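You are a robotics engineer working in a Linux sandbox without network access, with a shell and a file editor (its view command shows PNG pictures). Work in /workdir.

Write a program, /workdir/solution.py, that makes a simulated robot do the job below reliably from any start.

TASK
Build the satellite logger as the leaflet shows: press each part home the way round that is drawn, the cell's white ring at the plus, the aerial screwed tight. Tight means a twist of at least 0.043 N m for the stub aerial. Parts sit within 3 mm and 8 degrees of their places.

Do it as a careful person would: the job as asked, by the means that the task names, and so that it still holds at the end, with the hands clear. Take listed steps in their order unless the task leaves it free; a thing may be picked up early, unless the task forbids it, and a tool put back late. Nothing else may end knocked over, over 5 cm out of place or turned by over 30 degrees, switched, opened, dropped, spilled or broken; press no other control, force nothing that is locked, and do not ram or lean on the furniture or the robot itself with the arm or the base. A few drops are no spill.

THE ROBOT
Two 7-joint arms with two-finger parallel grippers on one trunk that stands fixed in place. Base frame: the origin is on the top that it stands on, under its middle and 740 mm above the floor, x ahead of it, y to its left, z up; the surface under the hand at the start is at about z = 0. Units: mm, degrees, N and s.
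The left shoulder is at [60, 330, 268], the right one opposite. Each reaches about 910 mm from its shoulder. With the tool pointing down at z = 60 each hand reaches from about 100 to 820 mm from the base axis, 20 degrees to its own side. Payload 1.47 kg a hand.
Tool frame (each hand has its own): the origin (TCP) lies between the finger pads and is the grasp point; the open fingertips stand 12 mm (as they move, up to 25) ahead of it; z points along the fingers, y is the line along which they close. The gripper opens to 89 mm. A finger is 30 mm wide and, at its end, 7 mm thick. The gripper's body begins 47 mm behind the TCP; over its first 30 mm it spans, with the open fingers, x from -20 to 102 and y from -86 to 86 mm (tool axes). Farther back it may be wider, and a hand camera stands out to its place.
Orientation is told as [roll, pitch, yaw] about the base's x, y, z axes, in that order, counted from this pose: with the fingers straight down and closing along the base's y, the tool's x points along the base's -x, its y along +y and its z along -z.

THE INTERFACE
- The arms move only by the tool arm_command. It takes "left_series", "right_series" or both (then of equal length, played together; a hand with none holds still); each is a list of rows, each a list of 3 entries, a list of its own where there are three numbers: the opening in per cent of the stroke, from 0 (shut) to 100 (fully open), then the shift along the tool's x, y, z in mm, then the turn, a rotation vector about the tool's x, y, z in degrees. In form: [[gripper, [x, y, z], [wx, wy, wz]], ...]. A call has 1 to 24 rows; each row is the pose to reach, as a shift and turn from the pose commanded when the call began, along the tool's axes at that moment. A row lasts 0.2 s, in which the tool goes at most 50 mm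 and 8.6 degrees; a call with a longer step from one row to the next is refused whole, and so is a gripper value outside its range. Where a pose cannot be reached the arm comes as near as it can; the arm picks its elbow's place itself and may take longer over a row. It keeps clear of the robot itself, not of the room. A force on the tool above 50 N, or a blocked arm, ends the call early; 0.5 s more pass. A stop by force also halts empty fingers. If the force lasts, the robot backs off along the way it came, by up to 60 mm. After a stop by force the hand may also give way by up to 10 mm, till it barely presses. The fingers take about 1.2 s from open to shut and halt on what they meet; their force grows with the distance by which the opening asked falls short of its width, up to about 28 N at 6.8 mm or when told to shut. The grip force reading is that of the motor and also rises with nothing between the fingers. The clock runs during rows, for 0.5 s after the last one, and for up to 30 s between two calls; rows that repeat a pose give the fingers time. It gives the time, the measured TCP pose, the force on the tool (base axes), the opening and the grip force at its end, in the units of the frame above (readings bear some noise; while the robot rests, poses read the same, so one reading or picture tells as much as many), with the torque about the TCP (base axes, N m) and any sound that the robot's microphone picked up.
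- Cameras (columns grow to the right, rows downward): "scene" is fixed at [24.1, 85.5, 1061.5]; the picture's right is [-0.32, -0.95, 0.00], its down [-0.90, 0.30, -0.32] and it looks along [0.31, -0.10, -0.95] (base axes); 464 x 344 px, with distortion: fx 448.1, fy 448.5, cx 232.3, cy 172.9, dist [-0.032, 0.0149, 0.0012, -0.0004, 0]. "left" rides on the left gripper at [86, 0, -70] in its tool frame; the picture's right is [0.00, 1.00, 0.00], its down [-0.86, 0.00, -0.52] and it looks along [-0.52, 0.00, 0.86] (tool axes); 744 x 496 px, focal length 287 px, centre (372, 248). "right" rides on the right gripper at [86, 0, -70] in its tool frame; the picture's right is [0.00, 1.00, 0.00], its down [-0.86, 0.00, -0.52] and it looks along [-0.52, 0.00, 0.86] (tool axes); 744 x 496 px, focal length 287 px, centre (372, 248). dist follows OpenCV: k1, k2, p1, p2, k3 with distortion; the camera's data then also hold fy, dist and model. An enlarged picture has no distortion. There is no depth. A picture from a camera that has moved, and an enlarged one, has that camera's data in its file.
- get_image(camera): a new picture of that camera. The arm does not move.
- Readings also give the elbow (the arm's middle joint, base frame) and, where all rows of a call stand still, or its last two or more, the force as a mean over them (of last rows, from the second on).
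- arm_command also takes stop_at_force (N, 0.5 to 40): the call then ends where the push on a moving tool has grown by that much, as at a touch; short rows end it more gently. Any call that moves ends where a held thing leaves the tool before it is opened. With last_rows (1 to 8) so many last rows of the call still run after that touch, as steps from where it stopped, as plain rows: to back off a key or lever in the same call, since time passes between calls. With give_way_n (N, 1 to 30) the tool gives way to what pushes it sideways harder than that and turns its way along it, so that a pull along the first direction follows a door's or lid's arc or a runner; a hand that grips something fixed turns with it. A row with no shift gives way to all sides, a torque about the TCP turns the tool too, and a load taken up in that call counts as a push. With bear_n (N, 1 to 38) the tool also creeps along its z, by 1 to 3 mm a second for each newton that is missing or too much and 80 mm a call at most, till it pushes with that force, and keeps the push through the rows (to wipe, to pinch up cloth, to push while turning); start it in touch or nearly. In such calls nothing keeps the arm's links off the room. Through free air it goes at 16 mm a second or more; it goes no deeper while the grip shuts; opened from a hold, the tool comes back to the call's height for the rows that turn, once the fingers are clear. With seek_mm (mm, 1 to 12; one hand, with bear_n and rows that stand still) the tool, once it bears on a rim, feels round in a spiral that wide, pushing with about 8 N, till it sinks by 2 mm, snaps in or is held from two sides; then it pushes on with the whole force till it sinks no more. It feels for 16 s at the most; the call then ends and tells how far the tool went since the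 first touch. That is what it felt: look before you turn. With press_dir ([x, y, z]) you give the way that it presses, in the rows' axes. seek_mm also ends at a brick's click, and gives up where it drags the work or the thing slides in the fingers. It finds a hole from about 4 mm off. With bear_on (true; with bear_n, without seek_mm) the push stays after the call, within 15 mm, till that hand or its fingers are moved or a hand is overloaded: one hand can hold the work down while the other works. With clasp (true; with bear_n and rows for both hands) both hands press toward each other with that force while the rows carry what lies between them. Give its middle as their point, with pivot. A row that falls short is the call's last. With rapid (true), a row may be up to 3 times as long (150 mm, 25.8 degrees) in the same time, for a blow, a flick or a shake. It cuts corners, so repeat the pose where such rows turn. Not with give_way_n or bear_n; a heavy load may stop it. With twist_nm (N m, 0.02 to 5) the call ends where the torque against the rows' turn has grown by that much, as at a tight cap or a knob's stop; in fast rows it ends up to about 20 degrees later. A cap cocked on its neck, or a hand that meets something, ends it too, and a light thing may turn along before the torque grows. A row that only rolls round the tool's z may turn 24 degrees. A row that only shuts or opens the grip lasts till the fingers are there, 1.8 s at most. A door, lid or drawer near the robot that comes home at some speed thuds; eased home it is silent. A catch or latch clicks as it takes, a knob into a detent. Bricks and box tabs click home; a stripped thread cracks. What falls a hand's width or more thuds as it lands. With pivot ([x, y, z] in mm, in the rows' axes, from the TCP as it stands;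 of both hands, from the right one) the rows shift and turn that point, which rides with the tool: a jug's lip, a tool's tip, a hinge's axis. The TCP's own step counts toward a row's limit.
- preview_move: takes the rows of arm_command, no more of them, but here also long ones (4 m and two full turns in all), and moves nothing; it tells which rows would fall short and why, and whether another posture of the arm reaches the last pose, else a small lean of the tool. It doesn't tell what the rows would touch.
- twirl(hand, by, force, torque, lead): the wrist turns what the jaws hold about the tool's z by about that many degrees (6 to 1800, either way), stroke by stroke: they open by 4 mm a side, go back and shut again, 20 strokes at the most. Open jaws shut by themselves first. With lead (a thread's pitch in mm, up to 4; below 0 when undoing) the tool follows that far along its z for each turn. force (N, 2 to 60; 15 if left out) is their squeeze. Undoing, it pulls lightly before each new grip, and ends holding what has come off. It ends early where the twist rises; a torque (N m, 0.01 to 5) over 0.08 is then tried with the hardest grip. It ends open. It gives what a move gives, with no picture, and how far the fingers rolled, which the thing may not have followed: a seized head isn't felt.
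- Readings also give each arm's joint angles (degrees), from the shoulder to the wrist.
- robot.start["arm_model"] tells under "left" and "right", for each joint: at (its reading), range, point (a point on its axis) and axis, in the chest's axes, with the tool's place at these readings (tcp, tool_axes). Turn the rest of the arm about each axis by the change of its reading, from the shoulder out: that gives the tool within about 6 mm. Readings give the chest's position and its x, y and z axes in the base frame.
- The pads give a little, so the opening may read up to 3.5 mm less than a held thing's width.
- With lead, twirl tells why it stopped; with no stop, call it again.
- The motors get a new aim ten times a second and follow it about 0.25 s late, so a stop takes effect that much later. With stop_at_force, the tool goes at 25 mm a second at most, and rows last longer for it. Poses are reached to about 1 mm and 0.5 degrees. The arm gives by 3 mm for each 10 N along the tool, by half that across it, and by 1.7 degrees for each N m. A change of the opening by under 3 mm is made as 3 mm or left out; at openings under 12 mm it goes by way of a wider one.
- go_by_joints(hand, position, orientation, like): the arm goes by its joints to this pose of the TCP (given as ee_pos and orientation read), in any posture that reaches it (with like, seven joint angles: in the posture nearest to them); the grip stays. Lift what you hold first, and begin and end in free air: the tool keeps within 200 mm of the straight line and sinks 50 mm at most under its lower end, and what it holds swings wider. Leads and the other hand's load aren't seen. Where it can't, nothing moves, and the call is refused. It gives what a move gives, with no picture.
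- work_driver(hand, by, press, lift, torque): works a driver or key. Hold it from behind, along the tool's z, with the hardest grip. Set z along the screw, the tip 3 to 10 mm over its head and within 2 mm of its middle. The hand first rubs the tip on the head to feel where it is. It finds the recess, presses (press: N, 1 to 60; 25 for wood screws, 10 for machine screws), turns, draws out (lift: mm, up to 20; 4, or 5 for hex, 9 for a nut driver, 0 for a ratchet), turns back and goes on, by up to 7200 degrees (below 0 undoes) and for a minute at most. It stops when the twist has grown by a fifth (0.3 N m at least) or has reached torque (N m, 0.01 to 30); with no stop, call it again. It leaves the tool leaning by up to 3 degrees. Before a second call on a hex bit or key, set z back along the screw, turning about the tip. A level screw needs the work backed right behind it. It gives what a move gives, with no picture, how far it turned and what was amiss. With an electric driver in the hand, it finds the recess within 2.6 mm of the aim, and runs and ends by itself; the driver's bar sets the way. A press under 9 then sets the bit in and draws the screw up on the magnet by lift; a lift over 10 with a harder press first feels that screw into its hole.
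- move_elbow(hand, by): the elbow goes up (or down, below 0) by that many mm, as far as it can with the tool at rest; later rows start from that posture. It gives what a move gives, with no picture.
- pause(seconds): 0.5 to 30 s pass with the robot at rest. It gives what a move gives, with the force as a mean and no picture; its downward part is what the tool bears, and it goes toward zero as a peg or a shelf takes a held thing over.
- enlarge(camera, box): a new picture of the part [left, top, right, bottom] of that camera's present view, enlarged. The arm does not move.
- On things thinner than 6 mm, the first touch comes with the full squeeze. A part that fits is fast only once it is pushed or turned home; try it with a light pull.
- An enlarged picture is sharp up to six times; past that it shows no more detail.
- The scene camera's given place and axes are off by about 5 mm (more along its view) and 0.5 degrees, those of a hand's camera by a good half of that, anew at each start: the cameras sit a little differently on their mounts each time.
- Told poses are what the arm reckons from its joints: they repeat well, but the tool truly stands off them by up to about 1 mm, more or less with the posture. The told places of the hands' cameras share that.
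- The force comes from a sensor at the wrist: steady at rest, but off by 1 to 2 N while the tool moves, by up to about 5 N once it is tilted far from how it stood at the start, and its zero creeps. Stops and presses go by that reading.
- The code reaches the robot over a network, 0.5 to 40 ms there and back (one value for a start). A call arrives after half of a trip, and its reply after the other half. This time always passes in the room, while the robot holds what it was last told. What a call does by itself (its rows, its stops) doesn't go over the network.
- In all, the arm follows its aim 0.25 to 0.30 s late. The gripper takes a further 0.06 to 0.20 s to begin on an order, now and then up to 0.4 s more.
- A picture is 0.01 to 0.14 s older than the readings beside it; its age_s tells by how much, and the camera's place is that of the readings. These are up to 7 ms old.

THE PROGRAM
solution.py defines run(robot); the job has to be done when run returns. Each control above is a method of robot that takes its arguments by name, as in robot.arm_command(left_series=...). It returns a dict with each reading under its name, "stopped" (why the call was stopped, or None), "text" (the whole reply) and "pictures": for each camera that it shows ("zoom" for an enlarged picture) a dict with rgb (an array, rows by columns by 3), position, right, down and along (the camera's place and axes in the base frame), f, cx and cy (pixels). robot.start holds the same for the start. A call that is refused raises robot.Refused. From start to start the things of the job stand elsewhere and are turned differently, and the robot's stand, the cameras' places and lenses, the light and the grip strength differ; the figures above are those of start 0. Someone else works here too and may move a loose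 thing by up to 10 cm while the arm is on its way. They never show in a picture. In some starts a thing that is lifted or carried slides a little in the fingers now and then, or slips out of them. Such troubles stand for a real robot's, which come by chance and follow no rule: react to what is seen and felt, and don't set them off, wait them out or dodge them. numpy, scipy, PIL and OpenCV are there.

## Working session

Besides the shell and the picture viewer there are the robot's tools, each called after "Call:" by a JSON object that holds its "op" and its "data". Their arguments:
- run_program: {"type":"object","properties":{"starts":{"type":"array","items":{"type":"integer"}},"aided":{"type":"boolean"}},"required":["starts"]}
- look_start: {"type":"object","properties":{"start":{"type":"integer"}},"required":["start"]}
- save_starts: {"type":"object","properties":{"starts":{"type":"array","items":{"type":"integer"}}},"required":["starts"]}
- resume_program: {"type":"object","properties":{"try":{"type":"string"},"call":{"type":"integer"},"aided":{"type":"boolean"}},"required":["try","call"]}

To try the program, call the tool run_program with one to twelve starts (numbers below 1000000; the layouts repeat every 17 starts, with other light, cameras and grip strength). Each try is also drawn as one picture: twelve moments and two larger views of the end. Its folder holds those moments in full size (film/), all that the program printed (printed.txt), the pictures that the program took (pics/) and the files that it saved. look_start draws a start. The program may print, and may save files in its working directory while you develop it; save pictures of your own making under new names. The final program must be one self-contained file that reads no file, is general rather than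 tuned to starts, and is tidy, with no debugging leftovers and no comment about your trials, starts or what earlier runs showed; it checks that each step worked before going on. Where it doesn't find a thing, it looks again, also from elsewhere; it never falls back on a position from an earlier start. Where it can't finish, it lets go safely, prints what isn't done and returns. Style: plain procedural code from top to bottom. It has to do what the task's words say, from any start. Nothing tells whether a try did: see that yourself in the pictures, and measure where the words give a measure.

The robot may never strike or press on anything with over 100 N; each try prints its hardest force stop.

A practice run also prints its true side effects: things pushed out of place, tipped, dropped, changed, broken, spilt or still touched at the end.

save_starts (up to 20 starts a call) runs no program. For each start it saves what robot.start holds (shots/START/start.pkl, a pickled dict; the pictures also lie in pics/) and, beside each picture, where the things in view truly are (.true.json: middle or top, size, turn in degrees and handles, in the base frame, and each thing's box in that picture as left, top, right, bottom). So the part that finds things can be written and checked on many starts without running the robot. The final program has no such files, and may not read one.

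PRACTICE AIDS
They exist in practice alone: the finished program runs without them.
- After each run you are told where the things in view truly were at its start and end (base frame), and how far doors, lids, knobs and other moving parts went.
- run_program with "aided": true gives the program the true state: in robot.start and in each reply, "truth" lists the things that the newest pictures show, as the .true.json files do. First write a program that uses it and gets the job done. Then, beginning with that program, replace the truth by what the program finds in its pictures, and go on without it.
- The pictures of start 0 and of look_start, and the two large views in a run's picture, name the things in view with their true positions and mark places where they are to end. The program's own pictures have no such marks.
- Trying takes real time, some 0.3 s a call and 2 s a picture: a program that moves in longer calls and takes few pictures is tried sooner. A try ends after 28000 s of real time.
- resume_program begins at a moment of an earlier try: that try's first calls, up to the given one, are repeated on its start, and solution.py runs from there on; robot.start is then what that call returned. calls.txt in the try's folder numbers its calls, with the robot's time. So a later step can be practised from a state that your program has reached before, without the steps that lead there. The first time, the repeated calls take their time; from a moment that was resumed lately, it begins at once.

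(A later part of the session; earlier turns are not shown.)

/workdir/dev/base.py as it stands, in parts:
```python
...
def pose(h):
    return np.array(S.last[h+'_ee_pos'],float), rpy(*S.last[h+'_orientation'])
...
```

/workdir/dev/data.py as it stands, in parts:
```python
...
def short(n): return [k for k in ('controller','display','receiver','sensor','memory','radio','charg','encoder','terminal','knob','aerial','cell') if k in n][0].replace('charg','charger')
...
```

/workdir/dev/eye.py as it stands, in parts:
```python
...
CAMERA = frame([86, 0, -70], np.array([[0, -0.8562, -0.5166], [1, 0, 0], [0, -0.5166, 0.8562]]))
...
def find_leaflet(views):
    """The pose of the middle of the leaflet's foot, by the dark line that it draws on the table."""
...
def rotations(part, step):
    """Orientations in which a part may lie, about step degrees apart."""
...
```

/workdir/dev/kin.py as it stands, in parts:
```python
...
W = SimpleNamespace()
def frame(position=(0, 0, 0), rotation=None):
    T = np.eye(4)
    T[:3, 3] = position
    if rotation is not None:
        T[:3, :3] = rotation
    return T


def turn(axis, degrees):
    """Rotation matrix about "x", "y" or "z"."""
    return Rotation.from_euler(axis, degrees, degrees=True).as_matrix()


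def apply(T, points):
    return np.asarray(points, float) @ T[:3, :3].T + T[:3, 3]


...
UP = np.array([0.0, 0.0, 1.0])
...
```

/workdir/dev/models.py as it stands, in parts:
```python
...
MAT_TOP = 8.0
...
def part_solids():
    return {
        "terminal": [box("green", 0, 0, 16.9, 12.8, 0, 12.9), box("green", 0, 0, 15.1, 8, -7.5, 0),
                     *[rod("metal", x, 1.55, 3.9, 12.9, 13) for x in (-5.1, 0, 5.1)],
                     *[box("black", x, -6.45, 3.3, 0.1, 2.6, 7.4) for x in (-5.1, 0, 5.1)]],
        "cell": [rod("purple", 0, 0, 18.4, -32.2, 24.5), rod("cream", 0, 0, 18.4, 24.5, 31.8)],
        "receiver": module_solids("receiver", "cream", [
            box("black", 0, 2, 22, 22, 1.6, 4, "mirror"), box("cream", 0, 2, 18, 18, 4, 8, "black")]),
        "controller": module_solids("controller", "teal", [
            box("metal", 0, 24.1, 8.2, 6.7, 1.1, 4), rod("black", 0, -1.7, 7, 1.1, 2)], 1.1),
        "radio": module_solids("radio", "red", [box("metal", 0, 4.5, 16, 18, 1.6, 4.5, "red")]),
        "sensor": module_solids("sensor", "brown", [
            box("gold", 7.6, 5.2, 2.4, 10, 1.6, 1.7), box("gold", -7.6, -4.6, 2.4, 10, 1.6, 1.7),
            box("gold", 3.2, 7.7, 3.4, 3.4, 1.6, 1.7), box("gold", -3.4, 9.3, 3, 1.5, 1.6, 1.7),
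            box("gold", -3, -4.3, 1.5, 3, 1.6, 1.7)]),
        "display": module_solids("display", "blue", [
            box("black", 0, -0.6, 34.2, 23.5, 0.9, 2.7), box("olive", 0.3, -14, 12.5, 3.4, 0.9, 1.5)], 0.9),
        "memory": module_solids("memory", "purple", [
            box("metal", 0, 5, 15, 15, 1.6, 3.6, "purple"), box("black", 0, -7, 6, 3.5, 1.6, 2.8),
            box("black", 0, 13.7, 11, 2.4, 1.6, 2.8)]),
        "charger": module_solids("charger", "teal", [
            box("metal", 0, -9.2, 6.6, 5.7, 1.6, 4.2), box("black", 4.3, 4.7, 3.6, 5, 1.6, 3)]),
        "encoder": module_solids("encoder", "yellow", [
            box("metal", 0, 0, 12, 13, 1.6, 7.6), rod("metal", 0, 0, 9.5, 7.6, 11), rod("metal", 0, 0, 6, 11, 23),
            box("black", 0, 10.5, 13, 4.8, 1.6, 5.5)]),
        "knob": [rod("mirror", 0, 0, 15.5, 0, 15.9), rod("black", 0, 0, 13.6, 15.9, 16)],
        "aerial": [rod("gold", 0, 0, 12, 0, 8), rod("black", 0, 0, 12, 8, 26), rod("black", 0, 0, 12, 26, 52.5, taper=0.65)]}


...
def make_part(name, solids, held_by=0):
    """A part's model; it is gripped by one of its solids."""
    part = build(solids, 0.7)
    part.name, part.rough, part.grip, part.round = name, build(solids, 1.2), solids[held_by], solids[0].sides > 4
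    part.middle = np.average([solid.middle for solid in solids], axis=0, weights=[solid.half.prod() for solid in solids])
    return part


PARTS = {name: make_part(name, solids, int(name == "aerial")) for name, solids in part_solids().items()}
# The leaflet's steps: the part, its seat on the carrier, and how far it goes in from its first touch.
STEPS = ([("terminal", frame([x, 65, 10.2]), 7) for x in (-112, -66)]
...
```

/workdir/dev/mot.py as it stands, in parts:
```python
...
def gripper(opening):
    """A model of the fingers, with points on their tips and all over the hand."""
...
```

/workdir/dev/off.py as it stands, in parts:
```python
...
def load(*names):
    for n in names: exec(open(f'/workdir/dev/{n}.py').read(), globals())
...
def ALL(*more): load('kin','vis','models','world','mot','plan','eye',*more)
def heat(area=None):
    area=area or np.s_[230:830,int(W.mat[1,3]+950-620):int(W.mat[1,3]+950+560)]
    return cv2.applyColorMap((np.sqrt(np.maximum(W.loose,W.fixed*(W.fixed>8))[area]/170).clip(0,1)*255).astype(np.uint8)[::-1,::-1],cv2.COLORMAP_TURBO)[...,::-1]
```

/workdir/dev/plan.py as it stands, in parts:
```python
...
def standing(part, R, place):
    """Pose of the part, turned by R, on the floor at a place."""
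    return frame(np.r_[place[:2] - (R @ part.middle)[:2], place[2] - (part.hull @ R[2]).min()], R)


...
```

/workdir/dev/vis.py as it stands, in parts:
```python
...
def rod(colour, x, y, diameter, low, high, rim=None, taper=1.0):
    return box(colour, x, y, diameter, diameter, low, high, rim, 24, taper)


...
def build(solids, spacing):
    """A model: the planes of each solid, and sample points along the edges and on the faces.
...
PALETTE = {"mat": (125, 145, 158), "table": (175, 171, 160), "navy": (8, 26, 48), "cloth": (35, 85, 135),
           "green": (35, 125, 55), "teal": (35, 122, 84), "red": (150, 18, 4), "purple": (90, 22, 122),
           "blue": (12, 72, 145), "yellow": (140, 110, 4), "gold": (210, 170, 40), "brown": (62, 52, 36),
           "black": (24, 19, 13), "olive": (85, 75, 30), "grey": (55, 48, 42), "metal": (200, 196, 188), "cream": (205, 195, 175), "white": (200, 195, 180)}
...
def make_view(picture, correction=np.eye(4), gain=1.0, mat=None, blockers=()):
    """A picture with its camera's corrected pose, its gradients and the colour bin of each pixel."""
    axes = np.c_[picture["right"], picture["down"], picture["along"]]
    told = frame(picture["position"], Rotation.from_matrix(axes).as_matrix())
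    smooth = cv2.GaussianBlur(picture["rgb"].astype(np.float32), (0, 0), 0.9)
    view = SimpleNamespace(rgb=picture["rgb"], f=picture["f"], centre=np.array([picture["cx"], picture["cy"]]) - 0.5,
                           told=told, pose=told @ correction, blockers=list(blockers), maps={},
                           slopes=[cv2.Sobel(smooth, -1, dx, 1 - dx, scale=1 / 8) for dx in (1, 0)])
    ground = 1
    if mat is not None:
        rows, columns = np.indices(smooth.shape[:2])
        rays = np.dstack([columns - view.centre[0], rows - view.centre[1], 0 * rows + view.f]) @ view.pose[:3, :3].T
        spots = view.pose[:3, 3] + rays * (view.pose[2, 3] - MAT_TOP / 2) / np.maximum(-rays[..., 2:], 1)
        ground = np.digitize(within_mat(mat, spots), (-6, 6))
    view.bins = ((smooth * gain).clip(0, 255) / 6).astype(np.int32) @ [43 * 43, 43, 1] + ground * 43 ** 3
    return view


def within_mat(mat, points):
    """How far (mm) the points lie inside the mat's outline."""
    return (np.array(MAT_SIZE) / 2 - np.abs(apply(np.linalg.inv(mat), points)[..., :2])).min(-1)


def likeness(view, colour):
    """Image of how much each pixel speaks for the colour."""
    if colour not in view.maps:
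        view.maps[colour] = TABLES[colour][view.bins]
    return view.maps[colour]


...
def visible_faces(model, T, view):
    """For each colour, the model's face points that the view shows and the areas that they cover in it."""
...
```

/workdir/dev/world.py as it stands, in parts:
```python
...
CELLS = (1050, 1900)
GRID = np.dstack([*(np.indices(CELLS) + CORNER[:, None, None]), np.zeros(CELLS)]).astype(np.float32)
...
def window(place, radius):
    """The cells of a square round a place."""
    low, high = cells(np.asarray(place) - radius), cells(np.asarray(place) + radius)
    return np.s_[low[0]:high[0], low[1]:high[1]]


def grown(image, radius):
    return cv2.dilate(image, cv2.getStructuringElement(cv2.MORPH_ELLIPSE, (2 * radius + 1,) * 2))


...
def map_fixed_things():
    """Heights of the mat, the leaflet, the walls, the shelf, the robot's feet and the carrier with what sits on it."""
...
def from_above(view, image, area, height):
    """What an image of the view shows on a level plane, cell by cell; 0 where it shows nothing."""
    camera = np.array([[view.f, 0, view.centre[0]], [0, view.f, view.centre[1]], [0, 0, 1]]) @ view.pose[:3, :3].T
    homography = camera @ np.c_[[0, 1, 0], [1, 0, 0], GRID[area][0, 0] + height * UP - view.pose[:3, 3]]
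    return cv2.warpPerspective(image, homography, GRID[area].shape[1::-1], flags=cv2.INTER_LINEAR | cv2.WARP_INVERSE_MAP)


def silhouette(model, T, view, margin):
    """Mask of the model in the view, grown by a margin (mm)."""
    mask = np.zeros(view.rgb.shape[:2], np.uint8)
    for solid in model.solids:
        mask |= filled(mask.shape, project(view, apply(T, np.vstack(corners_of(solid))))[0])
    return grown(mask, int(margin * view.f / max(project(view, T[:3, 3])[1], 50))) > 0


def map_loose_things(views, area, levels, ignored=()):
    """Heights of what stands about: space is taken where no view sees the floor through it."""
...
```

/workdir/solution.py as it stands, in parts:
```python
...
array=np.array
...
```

```bash
cd /workdir && python3 - <<'EOF'
s=open('dev/models.py').read()
s=s.replace('''"aerial": [rod("gold", 0, 0, 12, 0, 8), rod("black", 0, 0, 12, 8, 26), rod("black", 0, 0, 12, 26, 52.5, taper=0.65)]}''',
'''"aerial": [rod("gold", 0, 0, 12.4, 0, 9.2), rod("black", 0, 0, 12.2, 9.2, 28), rod("black", 0, 0, 12, 27, 52.5, taper=0.66)]}''')
s=s.replace('''# The leaflet's steps''','''CUP = build([rod("black", 0, 0, 26.3, 0, 7.3)], 5)
AERIAL_IN_CUP = make_part("aerial", PARTS["aerial"].solids + CUP.solids)
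# The leaflet's steps''')
open('dev/models.py','w').write(s)
EOF
cat > dev/find.py <<'EOF'


def colour_spots(part, count):
    """The places where the wide views show most of the part's colours."""
    area, colours = window(W.mat[:3, 3], 620), set(part.colours) - {"black", "olive", "metal"} - {"gold", "mirror"} or {"black", "floor"}
    evidence = weight = 1e-6
    for view in W.views:
        seen = ~silhouette(*view.blockers[0], view, 2)
        nearness = from_above(view, seen.astype(np.float32), area, 14) / np.linalg.norm(GRID[area] - view.pose[:3, 3], axis=-1) ** 6 * 1e16
        image = np.max([likeness(view, colour) for colour in colours], axis=0).clip(0)
        evidence, weight = evidence + nearness * from_above(view, image, area, 14), weight + nearness
    merit = cv2.GaussianBlur((evidence / weight * (W.fixed[area] <= MAT_TOP) * (W.loose[area] < 70)).astype(np.float32), (0, 0), 5)
    peaks = np.argwhere((merit == grown(merit, 12)) & (merit > 0.03))
    peaks = tuple(peaks[np.argsort(-merit[tuple(peaks.T)])[:count]].T)
    return GRID[area][peaks] + W.floor[area][peaks][:, None] * UP, merit[peaks]
EOF
cat > tmp/f0.py <<'EOF'
exec(open('dev/off.py').read()); ALL('data','find')
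def setup(s):
    D=DATA[s]; W.robot=SimpleNamespace(start=pickle.load(open(f'shots/{s}/start.pkl','rb'))); W.readings=dict(W.robot.start)
    tc=[x for x in D['things'] if 'carrier' in x['name']][0]; W.carrier=frame(np.r_[tc['centre'][:2],31.5],turn('z',tc['yaw']))
    W.mat=MATS[s]; W.leaflet=W.mat@frame([170,0,0]); W.seated=[]; W.loose=np.zeros(CELLS,np.float32); W.failed=[]; W.active='left'
    W.views=V=[mv(s,p) for p in D['survey']]
    for v in V: v.blockers=[(gripper(89),v.told@np.linalg.inv(CAMERA))]
    map_fixed_things(); W.leaflet=find_leaflet(V); map_fixed_things()
    map_loose_things(V,window(W.mat[:3,3],620),np.r_[4:40:4,40:170:10])
    return [(short(t['name']),np.array(t['centre'])) for t,_ in D['close']]
EOF
cat > tmp/f1.py <<'EOF'
exec(open('tmp/f0.py').read())
for s in STARTS:
    things=setup(s); out=[]; t0=time.time()
    for n in PARTS:
        places,m=colour_spots(PARTS[n],40)
        for n2,c in things:
            if n2==n:
                d=np.linalg.norm(places[:,:2]-c[:2],axis=1); k=np.argmax(d<(25 if n in('cell','controller') else 15))
                out.append('%s %d/%d(%.2f/%.2f,%.0f)'%(n[:4],k,len(m),m[k],m[0],d[k]))
    print(s,' '.join(out),'%.0fs'%(time.time()-t0))
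EOF
python3 tmp/f1.py
```

```text
0 term 0/40(1.00/1.00,255) term 0/40(1.00/1.00,437) cell 0/40(1.00/1.00,295) cont 0/40(1.00/1.00,649) radi 0/40(1.00/1.00,757) sens 0/40(1.00/1.00,607) disp 0/40(1.00/1.00,679) memo 0/40(1.00/1.00,619) char 0/40(1.00/1.00,307) enco 0/40(1.00/1.00,454) knob 0/40(1.00/1.00,468) aeri 0/40(1.00/1.00,399) 8s
1 term 0/40(1.00/1.00,583) term 0/40(1.00/1.00,904) cell 0/40(1.00/1.00,712) rece 0/40(1.00/1.00,596) cont 0/40(1.00/1.00,344) radi 0/40(1.00/1.00,338) sens 0/40(1.00/1.00,407) disp 0/40(1.00/1.00,453) memo 0/40(1.00/1.00,536) char 0/40(1.00/1.00,740) enco 0/40(1.00/1.00,787) knob 0/40(1.00/1.00,277) aeri 0/40(1.00/1.00,340) 8s
2 term 0/40(1.00/1.00,412) term 0/40(1.00/1.00,782) cell 0/40(1.00/1.00,658) cont 0/40(1.00/1.00,639) radi 0/40(1.00/1.00,319) sens 0/40(1.00/1.00,387) disp 0/40(1.00/1.00,439) memo 0/40(1.00/1.00,324) enco 0/40(1.00/1.00,668) aeri 0/40(1.00/1.00,703) 7s
4 term 0/40(1.00/1.00,706) term 0/40(1.00/1.00,908) cell 0/40(1.00/1.00,760) rece 0/40(1.00/1.00,538) radi 0/40(1.00/1.00,404) sens 0/40(1.00/1.00,438) disp 0/40(1.00/1.00,478) memo 0/40(1.00/1.00,327) enco 0/40(1.00/1.00,788) knob 0/40(1.00/1.00,433) aeri 0/40(1.00/1.00,336) 7s
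7 term 0/40(1.00/1.00,550) cell 0/40(1.00/1.00,730) rece 0/40(1.00/1.00,434) radi 0/40(1.00/1.00,311) sens 0/40(1.00/1.00,383) disp 0/40(1.00/1.00,439) memo 0/40(1.00/1.00,326) char 0/40(1.00/1.00,881) enco 0/40(1.00/1.00,835) knob 0/40(1.00/1.00,588) aeri 0/40(1.00/1.00,351) 7s
10 term 0/40(1.00/1.00,318) term 0/40(1.00/1.00,296) cell 0/40(1.00/1.00,267) rece 0/40(1.00/1.00,650) cont 0/40(1.00/1.00,793) radi 0/40(1.00/1.00,715) sens 0/40(1.00/1.00,690) disp 0/40(1.00/1.00,757) char 0/40(1.00/1.00,335) enco 0/40(1.00/1.00,391) aeri 0/40(1.00/1.00,410) 6s
14 term 0/40(1.00/1.00,522) term 0/40(1.00/1.00,856) cell 0/40(1.00/1.00,728) rece 0/40(1.00/1.00,605) radi 0/40(1.00/1.00,540) sens 0/40(1.00/1.00,396) disp 0/40(1.00/1.00,445) memo 0/40(1.00/1.00,385) char 0/40(1.00/1.00,849) knob 0/40(1.00/1.00,433) aeri 0/40(1.00/1.00,332) 7s
16 term 0/40(1.00/1.00,555) term 0/40(1.00/1.00,755) cell 0/40(1.00/1.00,716) rece 0/40(1.00/1.00,382) radi 0/40(1.00/1.00,332) sens 0/40(1.00/1.00,364) disp 0/40(1.00/1.00,424) char 0/40(1.00/1.00,836) enco 0/40(1.00/1.00,646) aeri 0/40(1.00/1.00,353) 7s
```

```bash
cd /workdir && sed -i 's/    evidence = weight = 1e-6/    evidence, weight = 0, 1e-6/' dev/find.py && python3 tmp/f1.py && cat > tmp/f2.py <<'EOF'
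exec(open('tmp/f0.py').read())
ims=[]
for s in (0,2,7,14):
    setup(s); area=np.s_[230:830,int(W.mat[1,3]+950-620):int(W.mat[1,3]+950+560)]
    ev,wt=0,1e-9
    for v in W.views:
        seen=~silhouette(*v.blockers[0],v,2)
        near=from_above(v,seen.astype(np.float32),area,12)/np.linalg.norm(GRID[area]-v.pose[:3,3],axis=-1)**12*1e32
        ev=ev+near[...,None]*from_above(v,v.rgb,area,12); wt=wt+near
    ims.append(np.hstack([(ev/wt[...,None]).astype(np.uint8)[::-1,::-1],heat(area)]))
cv2.imwrite('tmp/a.png',cv2.resize(np.vstack(ims),None,fx=0.8,fy=0.8,interpolation=cv2.INTER_AREA)[...,::-1])
EOF
python3 tmp/f2.py
```

```text
0 term 0/5(0.93/0.93,1) term 1/5(0.93/0.93,2) cell 0/40(0.94/0.94,9) cont 0/22(0.86/0.86,16) radi 0/4(0.79/0.79,9) sens 4/40(0.70/0.95,1) disp 5/33(0.44/0.74,7) memo 1/2(0.66/0.94,9) char 0/22(0.86/0.86,576) enco 0/40(0.86/0.86,29) knob 0/40(1.00/1.00,622) aeri 0/40(1.00/1.00,666) 8s
1 term 0/7(0.92/0.92,1) term 1/7(0.91/0.92,3) cell 0/40(0.92/0.92,16) rece 1/40(0.53/0.78,4) cont 0/22(0.90/0.90,16) radi 0/3(0.78/0.78,11) sens 6/40(0.70/0.94,1) disp 7/36(0.39/0.61,6) memo 2/3(0.38/0.90,6) char 2/22(0.79/0.90,4) enco 3/40(0.53/0.84,6) knob 0/40(1.00/1.00,141) aeri 0/40(1.00/1.00,77) 6s
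2 term 0/8(0.92/0.92,1) term 1/8(0.92/0.92,0) cell 0/40(0.90/0.90,13) cont 0/20(0.83/0.83,12) radi 0/7(0.65/0.65,12) sens 13/40(0.73/0.98,3) disp 4/34(0.42/0.63,7) memo 2/3(0.71/0.89,9) enco 3/40(0.70/0.83,7) aeri 0/40(1.00/1.00,94) 7s
4 term 1/7(0.93/0.93,1) term 0/7(0.93/0.93,2) cell 1/40(0.90/0.91,7) rece 1/40(0.74/0.82,2) radi 0/5(0.81/0.81,8) sens 9/40(0.68/0.88,1) disp 7/33(0.45/0.75,8) memo 1/2(0.70/0.90,9) enco 1/40(0.77/0.83,11) knob 0/40(1.00/1.00,763) aeri 0/40(1.00/1.00,676) 7s
7 term 1/5(0.91/0.92,1) cell 0/40(0.94/0.94,4) rece 1/40(0.74/0.80,9) radi 0/4(0.79/0.79,8) sens 6/40(0.66/0.89,2) disp 6/35(0.45/0.62,7) memo 1/2(0.66/0.94,11) char 1/23(0.82/0.84,3) enco 3/17(0.40/0.80,9) knob 0/40(1.00/1.00,262) aeri 0/40(1.00/1.00,59) 7s
10 term 0/6(0.93/0.93,1) term 1/6(0.92/0.93,1) cell 0/40(0.94/0.94,14) rece 1/40(0.57/0.80,2) cont 0/26(0.80/0.80,19) radi 0/2(0.69/0.69,12) sens 7/40(0.67/0.94,2) disp 4/38(0.42/0.70,7) char 9/26(0.30/0.80,4) enco 3/40(0.30/0.83,12) aeri 0/40(1.00/1.00,615) 8s
14 term 2/5(0.82/0.90,1) term 0/5(0.90/0.90,1) cell 0/28(0.94/0.94,5) rece 1/28(0.54/0.70,4) radi 0/4(0.67/0.67,8) sens 3/40(0.66/0.86,1) disp 3/40(0.47/0.75,6) memo 1/2(0.71/0.94,8) char 1/21(0.81/0.86,2) knob 0/40(1.00/1.00,232) aeri 0/40(1.00/1.00,141) 7s
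16 term 0/8(0.92/0.92,1) term 1/8(0.88/0.92,1) cell 0/39(0.94/0.94,2) rece 0/39(0.93/0.93,6) radi 0/5(0.67/0.67,12) sens 5/40(0.70/0.90,1) disp 11/40(0.42/0.62,5) char 0/26(0.86/0.86,4) enco 3/11(0.54/0.89,8) aeri 0/40(1.00/1.00,118) 7s
```

View /workdir/tmp/a.png

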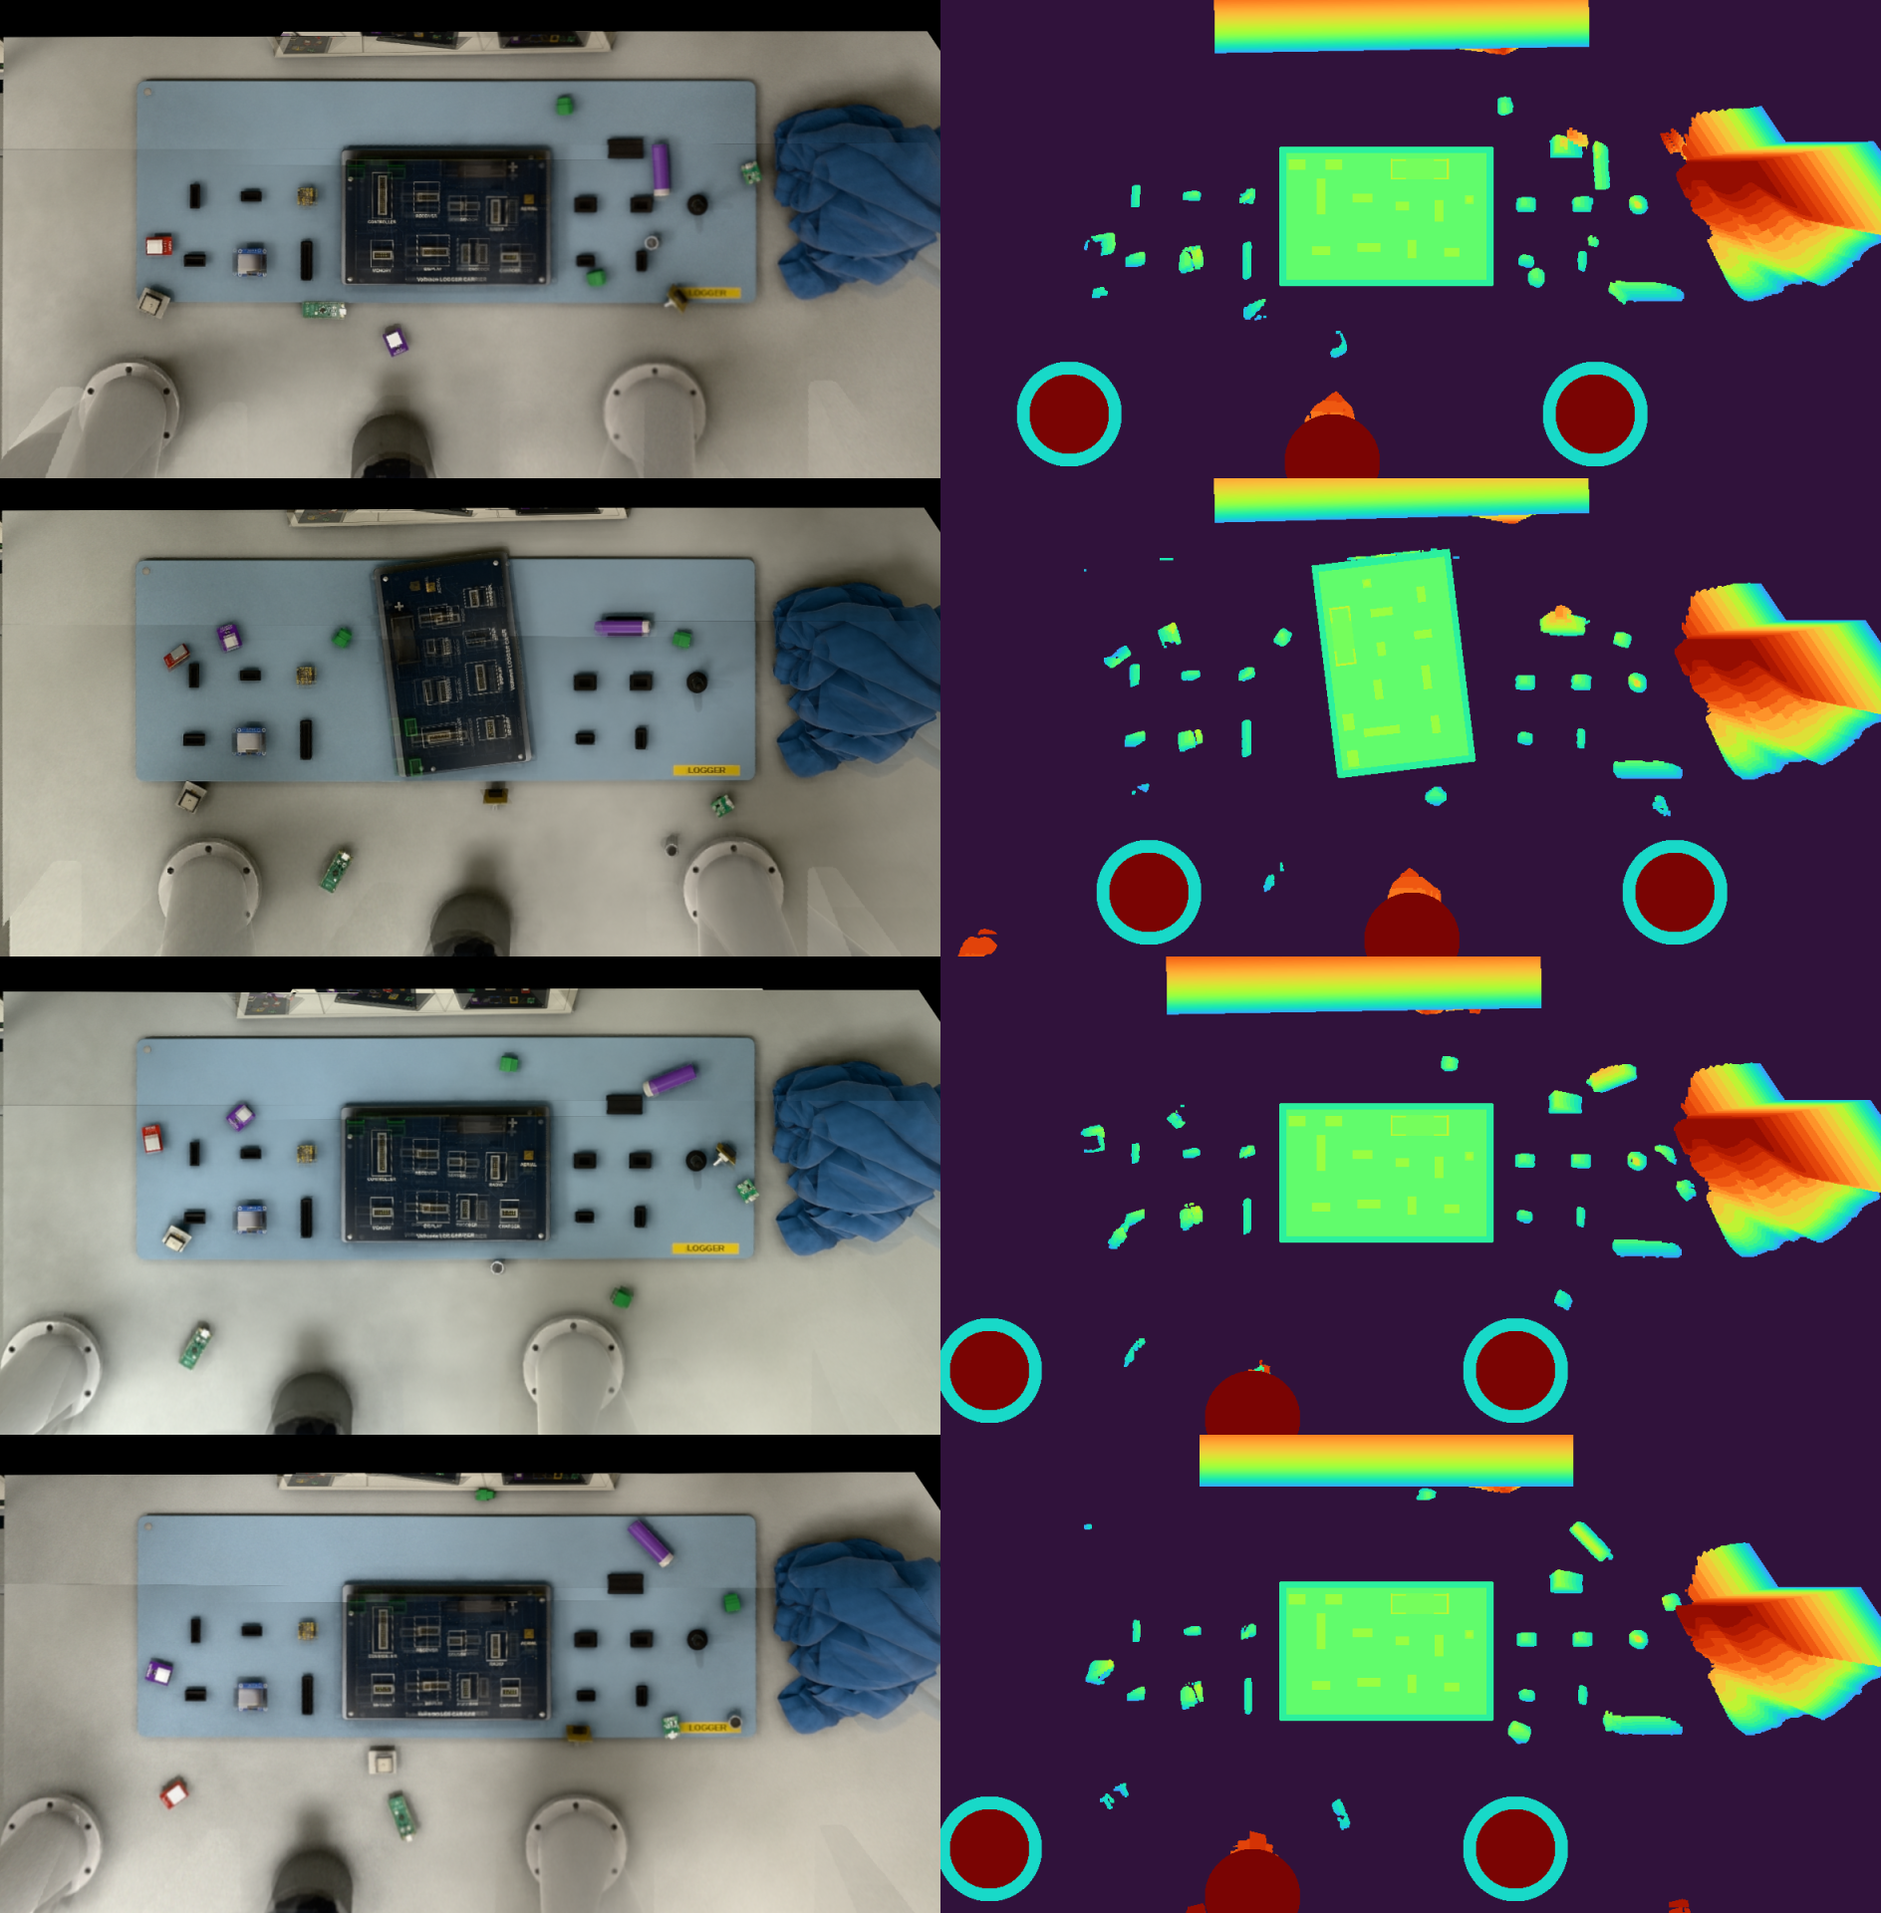

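```bash
cd /workdir && cat > dev/find.py <<'EOF'


def find_spots(views):
    """The places on the table and the mat where something small stands out from its surroundings."""
    area = window(W.mat[:3, 3], 620)
    total, weight = 0, 1e-9
    for view in views:
        seen = from_above(view, 1 - silhouette(*view.blockers[0], view, 3).astype(np.float32), area, 12) > 0.99
        nearness = seen * (400 / np.linalg.norm(GRID[area] - view.pose[:3, 3], axis=-1)) ** 12
        image = from_above(view, view.rgb, area, 12)
        contrast = np.abs(image.astype(np.float32) - cv2.medianBlur(image, 71)).max(-1)
        total, weight = total + nearness * (contrast - 10).clip(0, 60), weight + nearness
    open_ground = grown(((W.fixed[area] > MAT_TOP) | (weight < 1e-3)).astype(np.uint8), 3) == 0
    merit = cv2.GaussianBlur((total / weight * open_ground).astype(np.float32), (0, 0), 6)
    peaks = (merit == grown(merit, 12)) & (merit > 8)
    return GRID[area][peaks] + W.floor[area][peaks][:, None] * UP, merit, peaks
EOF
cat > tmp/f2.py <<'EOF'
exec(open('tmp/f0.py').read())
ims=[]
for s in STARTS:
    things=setup(s); t0=time.time(); P,merit,peaks=find_spots(W.views)
    things=[(short(t['name']),np.array(t['centre'])) for t in DATA[s]['things'] if not any(k in t['name'] for k in ('board','leaflet','shirt'))]
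    d=cdist([c[:2] for n,c in things],P[:,:2])
    print(s,len(P),'%.1fs'%(time.time()-t0),' '.join('%s %.0f(%.0f)'%(n[:4],x.min(),merit[peaks][x.argmin()]) for (n,c),x in zip(things,d)))
    im=cv2.cvtColor((merit*4).clip(0,255).astype(np.uint8),cv2.COLOR_GRAY2RGB); im[grown(peaks.astype(np.uint8),3)>0]=(255,0,0)
    ims.append(im[200:800][::-1,::-1][:,:1230])
cv2.imwrite('tmp/a.png',cv2.resize(np.vstack([np.hstack(ims[i:i+2]) for i in (0,2,4,6)]),None,fx=0.6,fy=0.6,interpolation=cv2.INTER_AREA)[...,::-1])
EOF
python3 tmp/f2.py
```

```text
0 100 1.7s cont 7(37) disp 6(56) rece 11(51) sens 3(52) memo 6(51) radi 1(57) char 5(32) enco 10(56) term 2(54) term 5(54) knob 27(52) aeri 2(57) cell 17(42) cont 7(37) disp 6(56) rece 11(51) sens 3(52) memo 6(51) radi 1(57) char 5(32) enco 10(56) term 2(54) term 5(54) knob 27(52) aeri 2(57) cell 17(42) cont 7(37) disp 6(56) rece 11(51) sens 3(52) memo 6(51) radi 1(57) char 5(32) enco 10(56) term 2(54) term 5(54) knob 27(52) aeri 2(57) cell 17(42)
1 111 1.6s cont 4(52) disp 4(57) rece 20(40) sens 2(53) memo 6(49) radi 6(53) char 11(46) enco 8(53) term 4(56) term 4(52) knob 4(39) aeri 2(57) cell 14(54) cont 4(52) disp 4(57) rece 20(40) sens 2(53) memo 6(49) radi 6(53) char 11(46) enco 8(53) term 4(56) term 4(52) knob 4(39) aeri 2(57) cell 14(54) cont 4(52) disp 4(57) rece 20(40) sens 2(53) memo 6(49) radi 6(53) char 11(46) enco 8(53) term 4(56) term 4(52) knob 4(39) aeri 2(57) cell 14(54)
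2 111 1.6s cont 2(50) disp 6(57) rece 3(35) sens 1(52) memo 3(51) radi 10(41) char 7(35) enco 9(57) term 1(48) term 3(52) knob 7(36) aeri 1(57) cell 9(56) cont 2(50) disp 6(57) rece 3(35) sens 1(52) memo 3(51) radi 10(41) char 7(35) enco 9(57) term 1(48) term 3(52) knob 7(36) aeri 1(57) cell 9(56) cont 2(50) disp 6(57) rece 3(35) sens 1(52) memo 3(51) radi 10(41) char 7(35) enco 9(57) term 1(48) term 3(52) knob 7(36) aeri 1(57) cell 9(56)
4 111 1.6s cont 4(52) disp 7(56) rece 1(46) sens 2(51) memo 3(52) radi 2(56) char 9(43) enco 8(41) term 1(52) term 1(51) knob 4(32) aeri 0(57) cell 9(55) cont 4(52) disp 7(56) rece 1(46) sens 2(51) memo 3(52) radi 2(56) char 9(43) enco 8(41) term 1(52) term 1(51) knob 4(32) aeri 0(57) cell 9(55) cont 4(52) disp 7(56) rece 1(46) sens 2(51) memo 3(52) radi 2(56) char 9(43) enco 8(41) term 1(52) term 1(51) knob 4(32) aeri 0(57) cell 9(55)
7 119 1.7s cont 2(54) disp 7(57) rece 19(58) sens 1(54) memo 6(54) radi 7(54) char 4(38) enco 7(56) term 3(55) term 5(54) knob 2(37) aeri 1(58) cell 21(54) cont 2(54) disp 7(57) rece 19(58) sens 1(54) memo 6(54) radi 7(54) char 4(38) enco 7(56) term 3(55) term 5(54) knob 2(37) aeri 1(58) cell 21(54) cont 2(54) disp 7(57) rece 19(58) sens 1(54) memo 6(54) radi 7(54) char 4(38) enco 7(56) term 3(55) term 5(54) knob 2(37) aeri 1(58) cell 21(54)
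10 121 1.8s cont 19(35) disp 6(57) rece 15(49) sens 2(52) memo 11(53) radi 3(57) char 8(49) enco 7(48) term 2(54) term 2(50) knob 7(41) aeri 1(57) cell 12(53) cont 19(35) disp 6(57) rece 15(49) sens 2(52) memo 11(53) radi 3(57) char 8(49) enco 7(48) term 2(54) term 2(50) knob 7(41) aeri 1(57) cell 12(53) cont 19(35) disp 6(57) rece 15(49) sens 2(52) memo 11(53) radi 3(57) char 8(49) enco 7(48) term 2(54) term 2(50) knob 7(41) aeri 1(57) cell 12(53)
14 110 1.6s cont 3(55) disp 5(57) rece 16(44) sens 3(54) memo 4(56) radi 15(51) char 19(45) enco 3(56) term 1(46) term 2(46) knob 9(47) aeri 1(57) cell 14(53) cont 3(55) disp 5(57) rece 16(44) sens 3(54) memo 4(56) radi 15(51) term 1(46) term 2(46) aeri 1(57) cell 14(53) cont 3(55) disp 5(57) rece 16(44) sens 3(54) memo 4(56) radi 15(51) term 1(46) term 2(46) aeri 1(57) cell 14(53)
16 111 1.6s cont 2(36) disp 4(57) rece 3(54) sens 3(52) memo 10(47) radi 2(57) char 7(37) enco 6(57) term 5(45) term 4(55) knob 7(49) aeri 2(57) cell 18(44) cont 2(36) disp 4(57) rece 3(54) sens 3(52) memo 10(47) radi 2(57) char 7(37) enco 6(57) term 5(45) knob 7(49) aeri 2(57) cell 18(44) cont 2(36) disp 4(57) rece 3(54) sens 3(52) radi 2(57) char 7(37) enco 6(57) term 5(45) knob 7(49) aeri 2(57) cell 18(44)
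```

View /workdir/tmp/a.png

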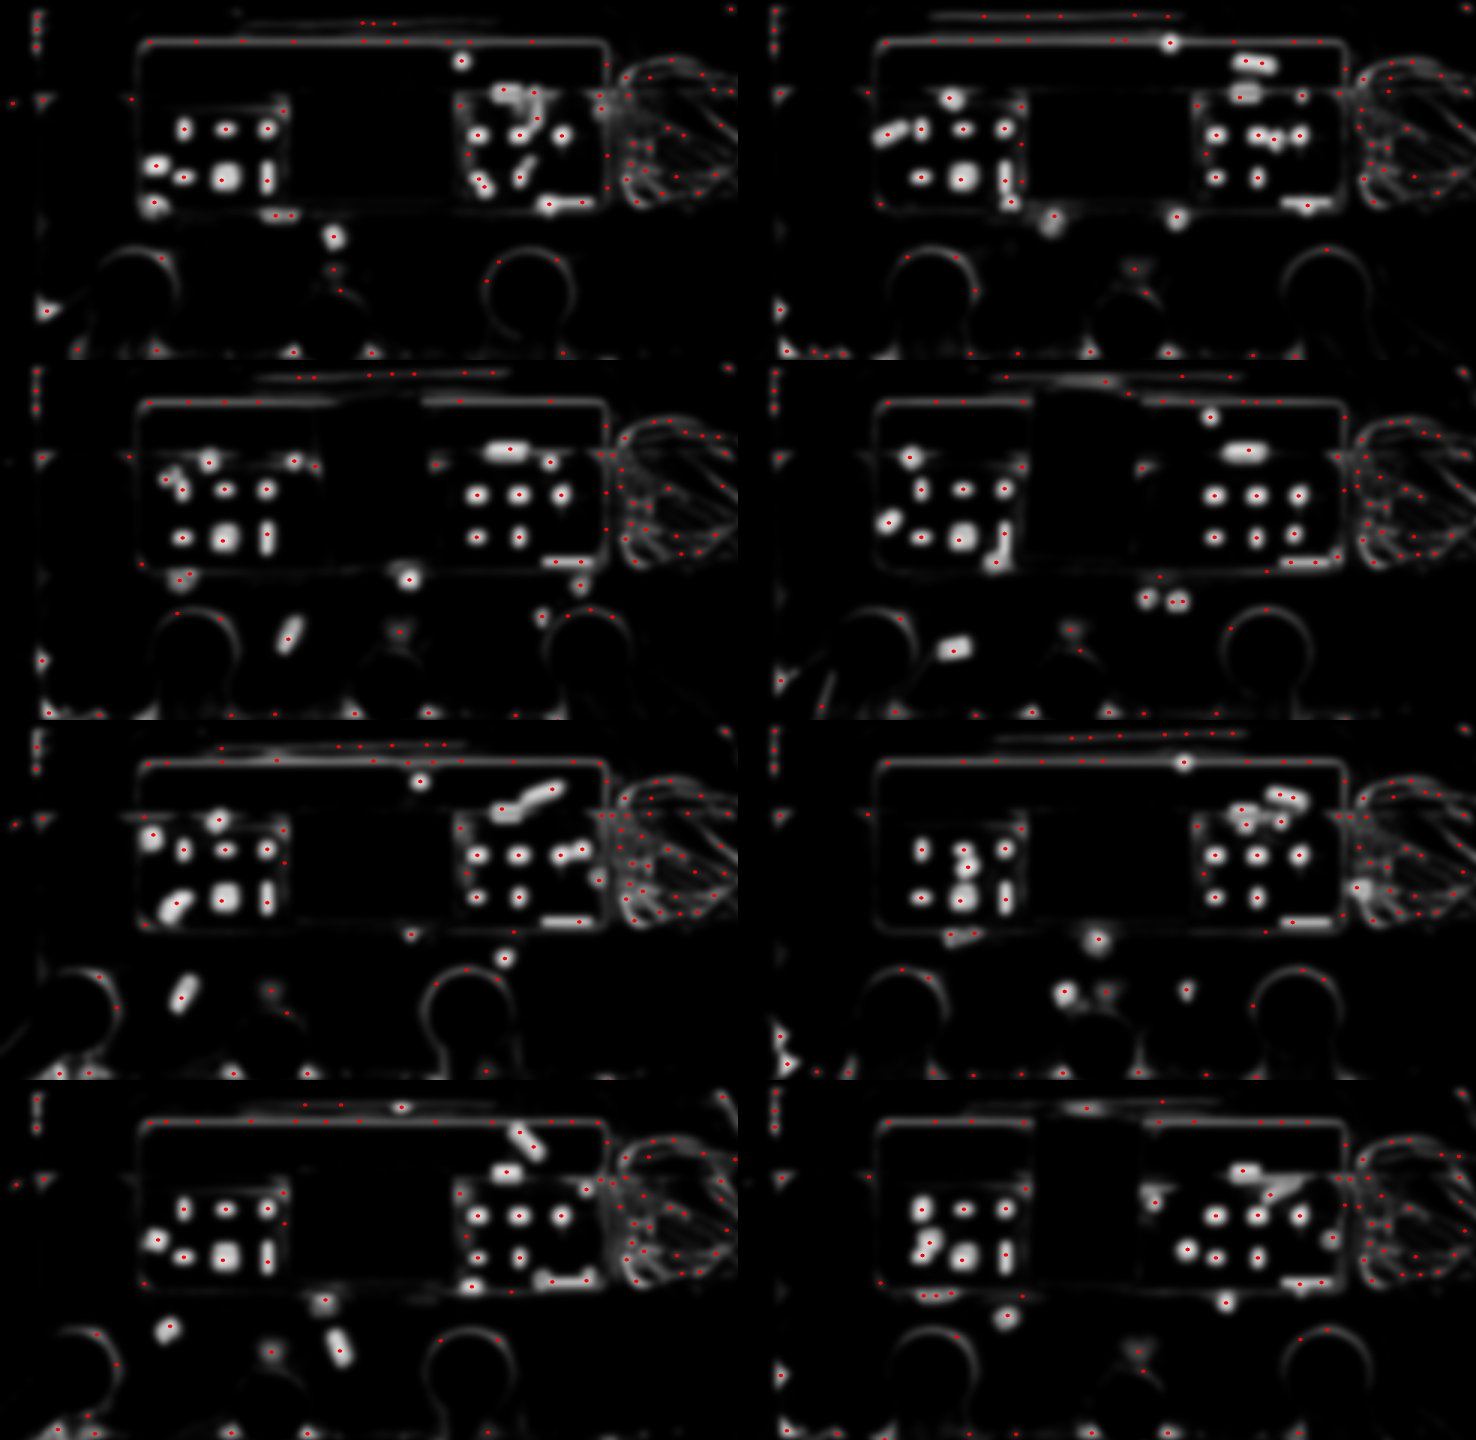

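```bash
cd /workdir && cat > dev/find.py <<'EOF'


def mosaic(views):
    """A view of the table from straight above in 2 mm cells, each as the nearest of the views shows it."""
    area = window(W.mat[:3, 3], 620)
    nearest, rgb, bins = (np.zeros(GRID[area].shape[:2] + more, np.float32) for more in ((), (3,), ()))
    for view in views:
        seen = from_above(view, 1 - silhouette(*view.blockers[0], view, 3).astype(np.float32), area, 14) > 0.99
        nearness = seen / np.linalg.norm(GRID[area] - view.pose[:3, 3], axis=-1)
        rgb[nearness > nearest] = from_above(view, view.balanced, area, 14)[nearness > nearest]
        nearest = np.maximum(nearest, nearness)
    known = (nearest > 0) & (W.fixed[area] <= MAT_TOP)
    background = cv2.medianBlur(np.where(known[..., None], rgb, np.where(W.floor[area][..., None] > 0, PALETTE["mat"], PALETTE["table"])).astype(np.uint8), 71)
    contrast = np.abs(rgb - background).max(-1)
    bins = (rgb / 6).astype(np.int32) @ [43 * 43, 43, 1] + np.digitize(within_mat(W.mat, GRID[area]), (-6, 6)) * 43 ** 3
    return SimpleNamespace(bins=bins[::2, ::2], maps={}, known=known[::2, ::2], rgb=rgb[::2, ::2], contrast=((contrast - 15) / 25).clip(0, 1)[::2, ::2],
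                           places=(GRID[area] + W.floor[area][..., None] * UP)[::2, ::2])


def likely_places(part, top, a=1, b=1.5, c=0.5):
    """Places where the mosaic looks like the part in some pose, the likeliest first."""
    above = SimpleNamespace(pose=frame(1e4 * UP), blockers=[])
    contrast = (top.contrast * top.known).astype(np.float32)
    evidence = {colour: (likeness(top, colour) * top.known + a * (contrast - 0.5)).astype(np.float32) for colour in set(part.colours)}
    merit = -np.inf
    for R in rotations(part, 30):
        T, score, outline = standing(part, R, np.zeros(3)), 0, np.zeros((47, 47), np.float32)
        for colour, faces, areas in visible_faces(part.rough, T, above):
            kernel = np.bincount(np.round(apply(T, faces[:, :3])[:, :2] / 2 + 23).astype(int) @ [47, 1], areas, 47 * 47).reshape(47, 47).astype(np.float32)
            score, outline = score + cv2.filter2D(evidence[colour], -1, kernel), outline + kernel
        mask = (outline > 0).astype(np.uint8)
        ring = (grown(mask, 3) - grown(mask, 1)).astype(np.float32)
        merit = np.maximum(merit, score / outline.sum() ** c / 400 ** (1 - c) - b * cv2.filter2D(contrast, -1, ring / ring.sum()))
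    merit = np.where(top.known, merit, -9)
    peaks = (merit == grown(merit, 10)) & (merit > -0.2)
    return top.places[peaks][np.argsort(-merit[peaks])], np.sort(merit[peaks])[::-1]
EOF
python3 - <<'EOF'
s=open('/workdir/dev/vis.py').read()
s=s.replace('''    view.bins = ((smooth * gain).clip(0, 255) / 6).astype(np.int32) @ [43 * 43, 43, 1] + ground * 43 ** 3''','''    view.balanced = (smooth * gain).clip(0, 255).astype(np.uint8)
    view.bins = (view.balanced // 6).astype(np.int32) @ [43 * 43, 43, 1] + ground * 43 ** 3''')
open('/workdir/dev/vis.py','w').write(s)
EOF
cat > tmp/f1.py <<'EOF'
exec(open('tmp/f0.py').read())
kw=eval(sys.argv[1]) if len(sys.argv)>1 else {}
order=list(PARTS)
for s in STARTS:
    setup(s); out=[]; t0=time.time(); top=mosaic(W.views)
    things={(short(t['name']),tuple(t['centre'])) for t in DATA[s]['things'] if not any(k in t['name'] for k in ('board','leaflet','shirt'))}
    for n in PARTS:
        places,m=likely_places(AERIAL_IN_CUP if n=='aerial' else PARTS[n],top,**kw)
        gone=[c[:2] for n2,c in things if order.index(n2)<order.index(n)]
        if gone:
            keep=cdist(places[:,:2],gone).min(1)>16; places,m=places[keep],m[keep]
        d=cdist(places[:,:2],[c[:2] for n2,c in things if n2==n]); false=m[d.min(1)>14]; false=false[0] if len(false) else -1
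        for x in d.T:
            k=np.argmax(x<14) if (x<14).any() else -1
            out.append('%s %s(%.1f/%.1f)'%(n[:4],k,m[k] if k>=0 else 0,false))
    print(s,' '.join(out),'%.0fs'%(time.time()-t0),flush=True)
EOF
timeout 560 python3 tmp/f1.py
```

```text
0 term 0(0.7/0.6) term 1(0.6/0.6) cell 0(1.4/0.3) rece 1(0.5/0.7) cont 10(0.6/0.9) radi 0(1.1/0.5) sens 0(0.7/0.7) disp 11(0.7/1.1) memo 0(1.2/0.5) char 1(0.4/0.5) enco 0(0.6/0.3) knob 15(0.0/0.3) aeri 7(0.9/1.4) 100s
1 term 2(0.3/0.5) term 1(0.4/0.5) cell 0(1.5/0.1) rece 88(-0.1/0.6) cont 0(1.6/0.8) radi 0(1.0/0.6) sens 1(0.7/0.7) disp 21(0.5/1.1) memo 95(0.1/0.7) char 2(0.5/0.7) enco 0(0.4/0.3) knob 241(-0.1/0.3) aeri 3(1.1/1.4) 98s
2 term 3(0.5/0.8) term 1(0.7/0.8) cell 0(1.1/-0.0) rece 19(0.2/0.6) cont 1(1.0/1.1) radi 1(0.5/0.5) sens 2(0.7/0.7) disp 21(0.5/0.9) memo 0(0.9/0.5) char 1(0.4/0.5) enco 0(0.8/0.4) knob -1(0.0/0.3) aeri 6(1.1/1.3) 99s
4 term 0(0.7/0.5) term 1(0.6/0.5) cell 0(1.1/0.2) rece 1(0.6/0.7) cont 0(1.1/0.9) radi 0(0.8/0.4) sens 1(0.6/0.6) disp 10(0.7/1.3) memo 0(0.6/0.5) char 1(0.5/0.6) enco 0(0.6/0.1) knob 34(-0.1/0.2) aeri 6(1.0/1.4) 99s
7 term 2(0.7/0.7) term 0(0.8/0.7) cell 0(1.3/0.1) rece 0(0.9/0.6) cont 1(1.0/1.0) radi 0(0.8/0.4) sens 1(0.7/0.7) disp 12(0.6/1.1) memo 0(0.6/0.5) char 0(0.6/0.4) enco 1(0.3/0.4) knob 132(-0.0/0.3) aeri 6(1.0/1.4) 100s
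```

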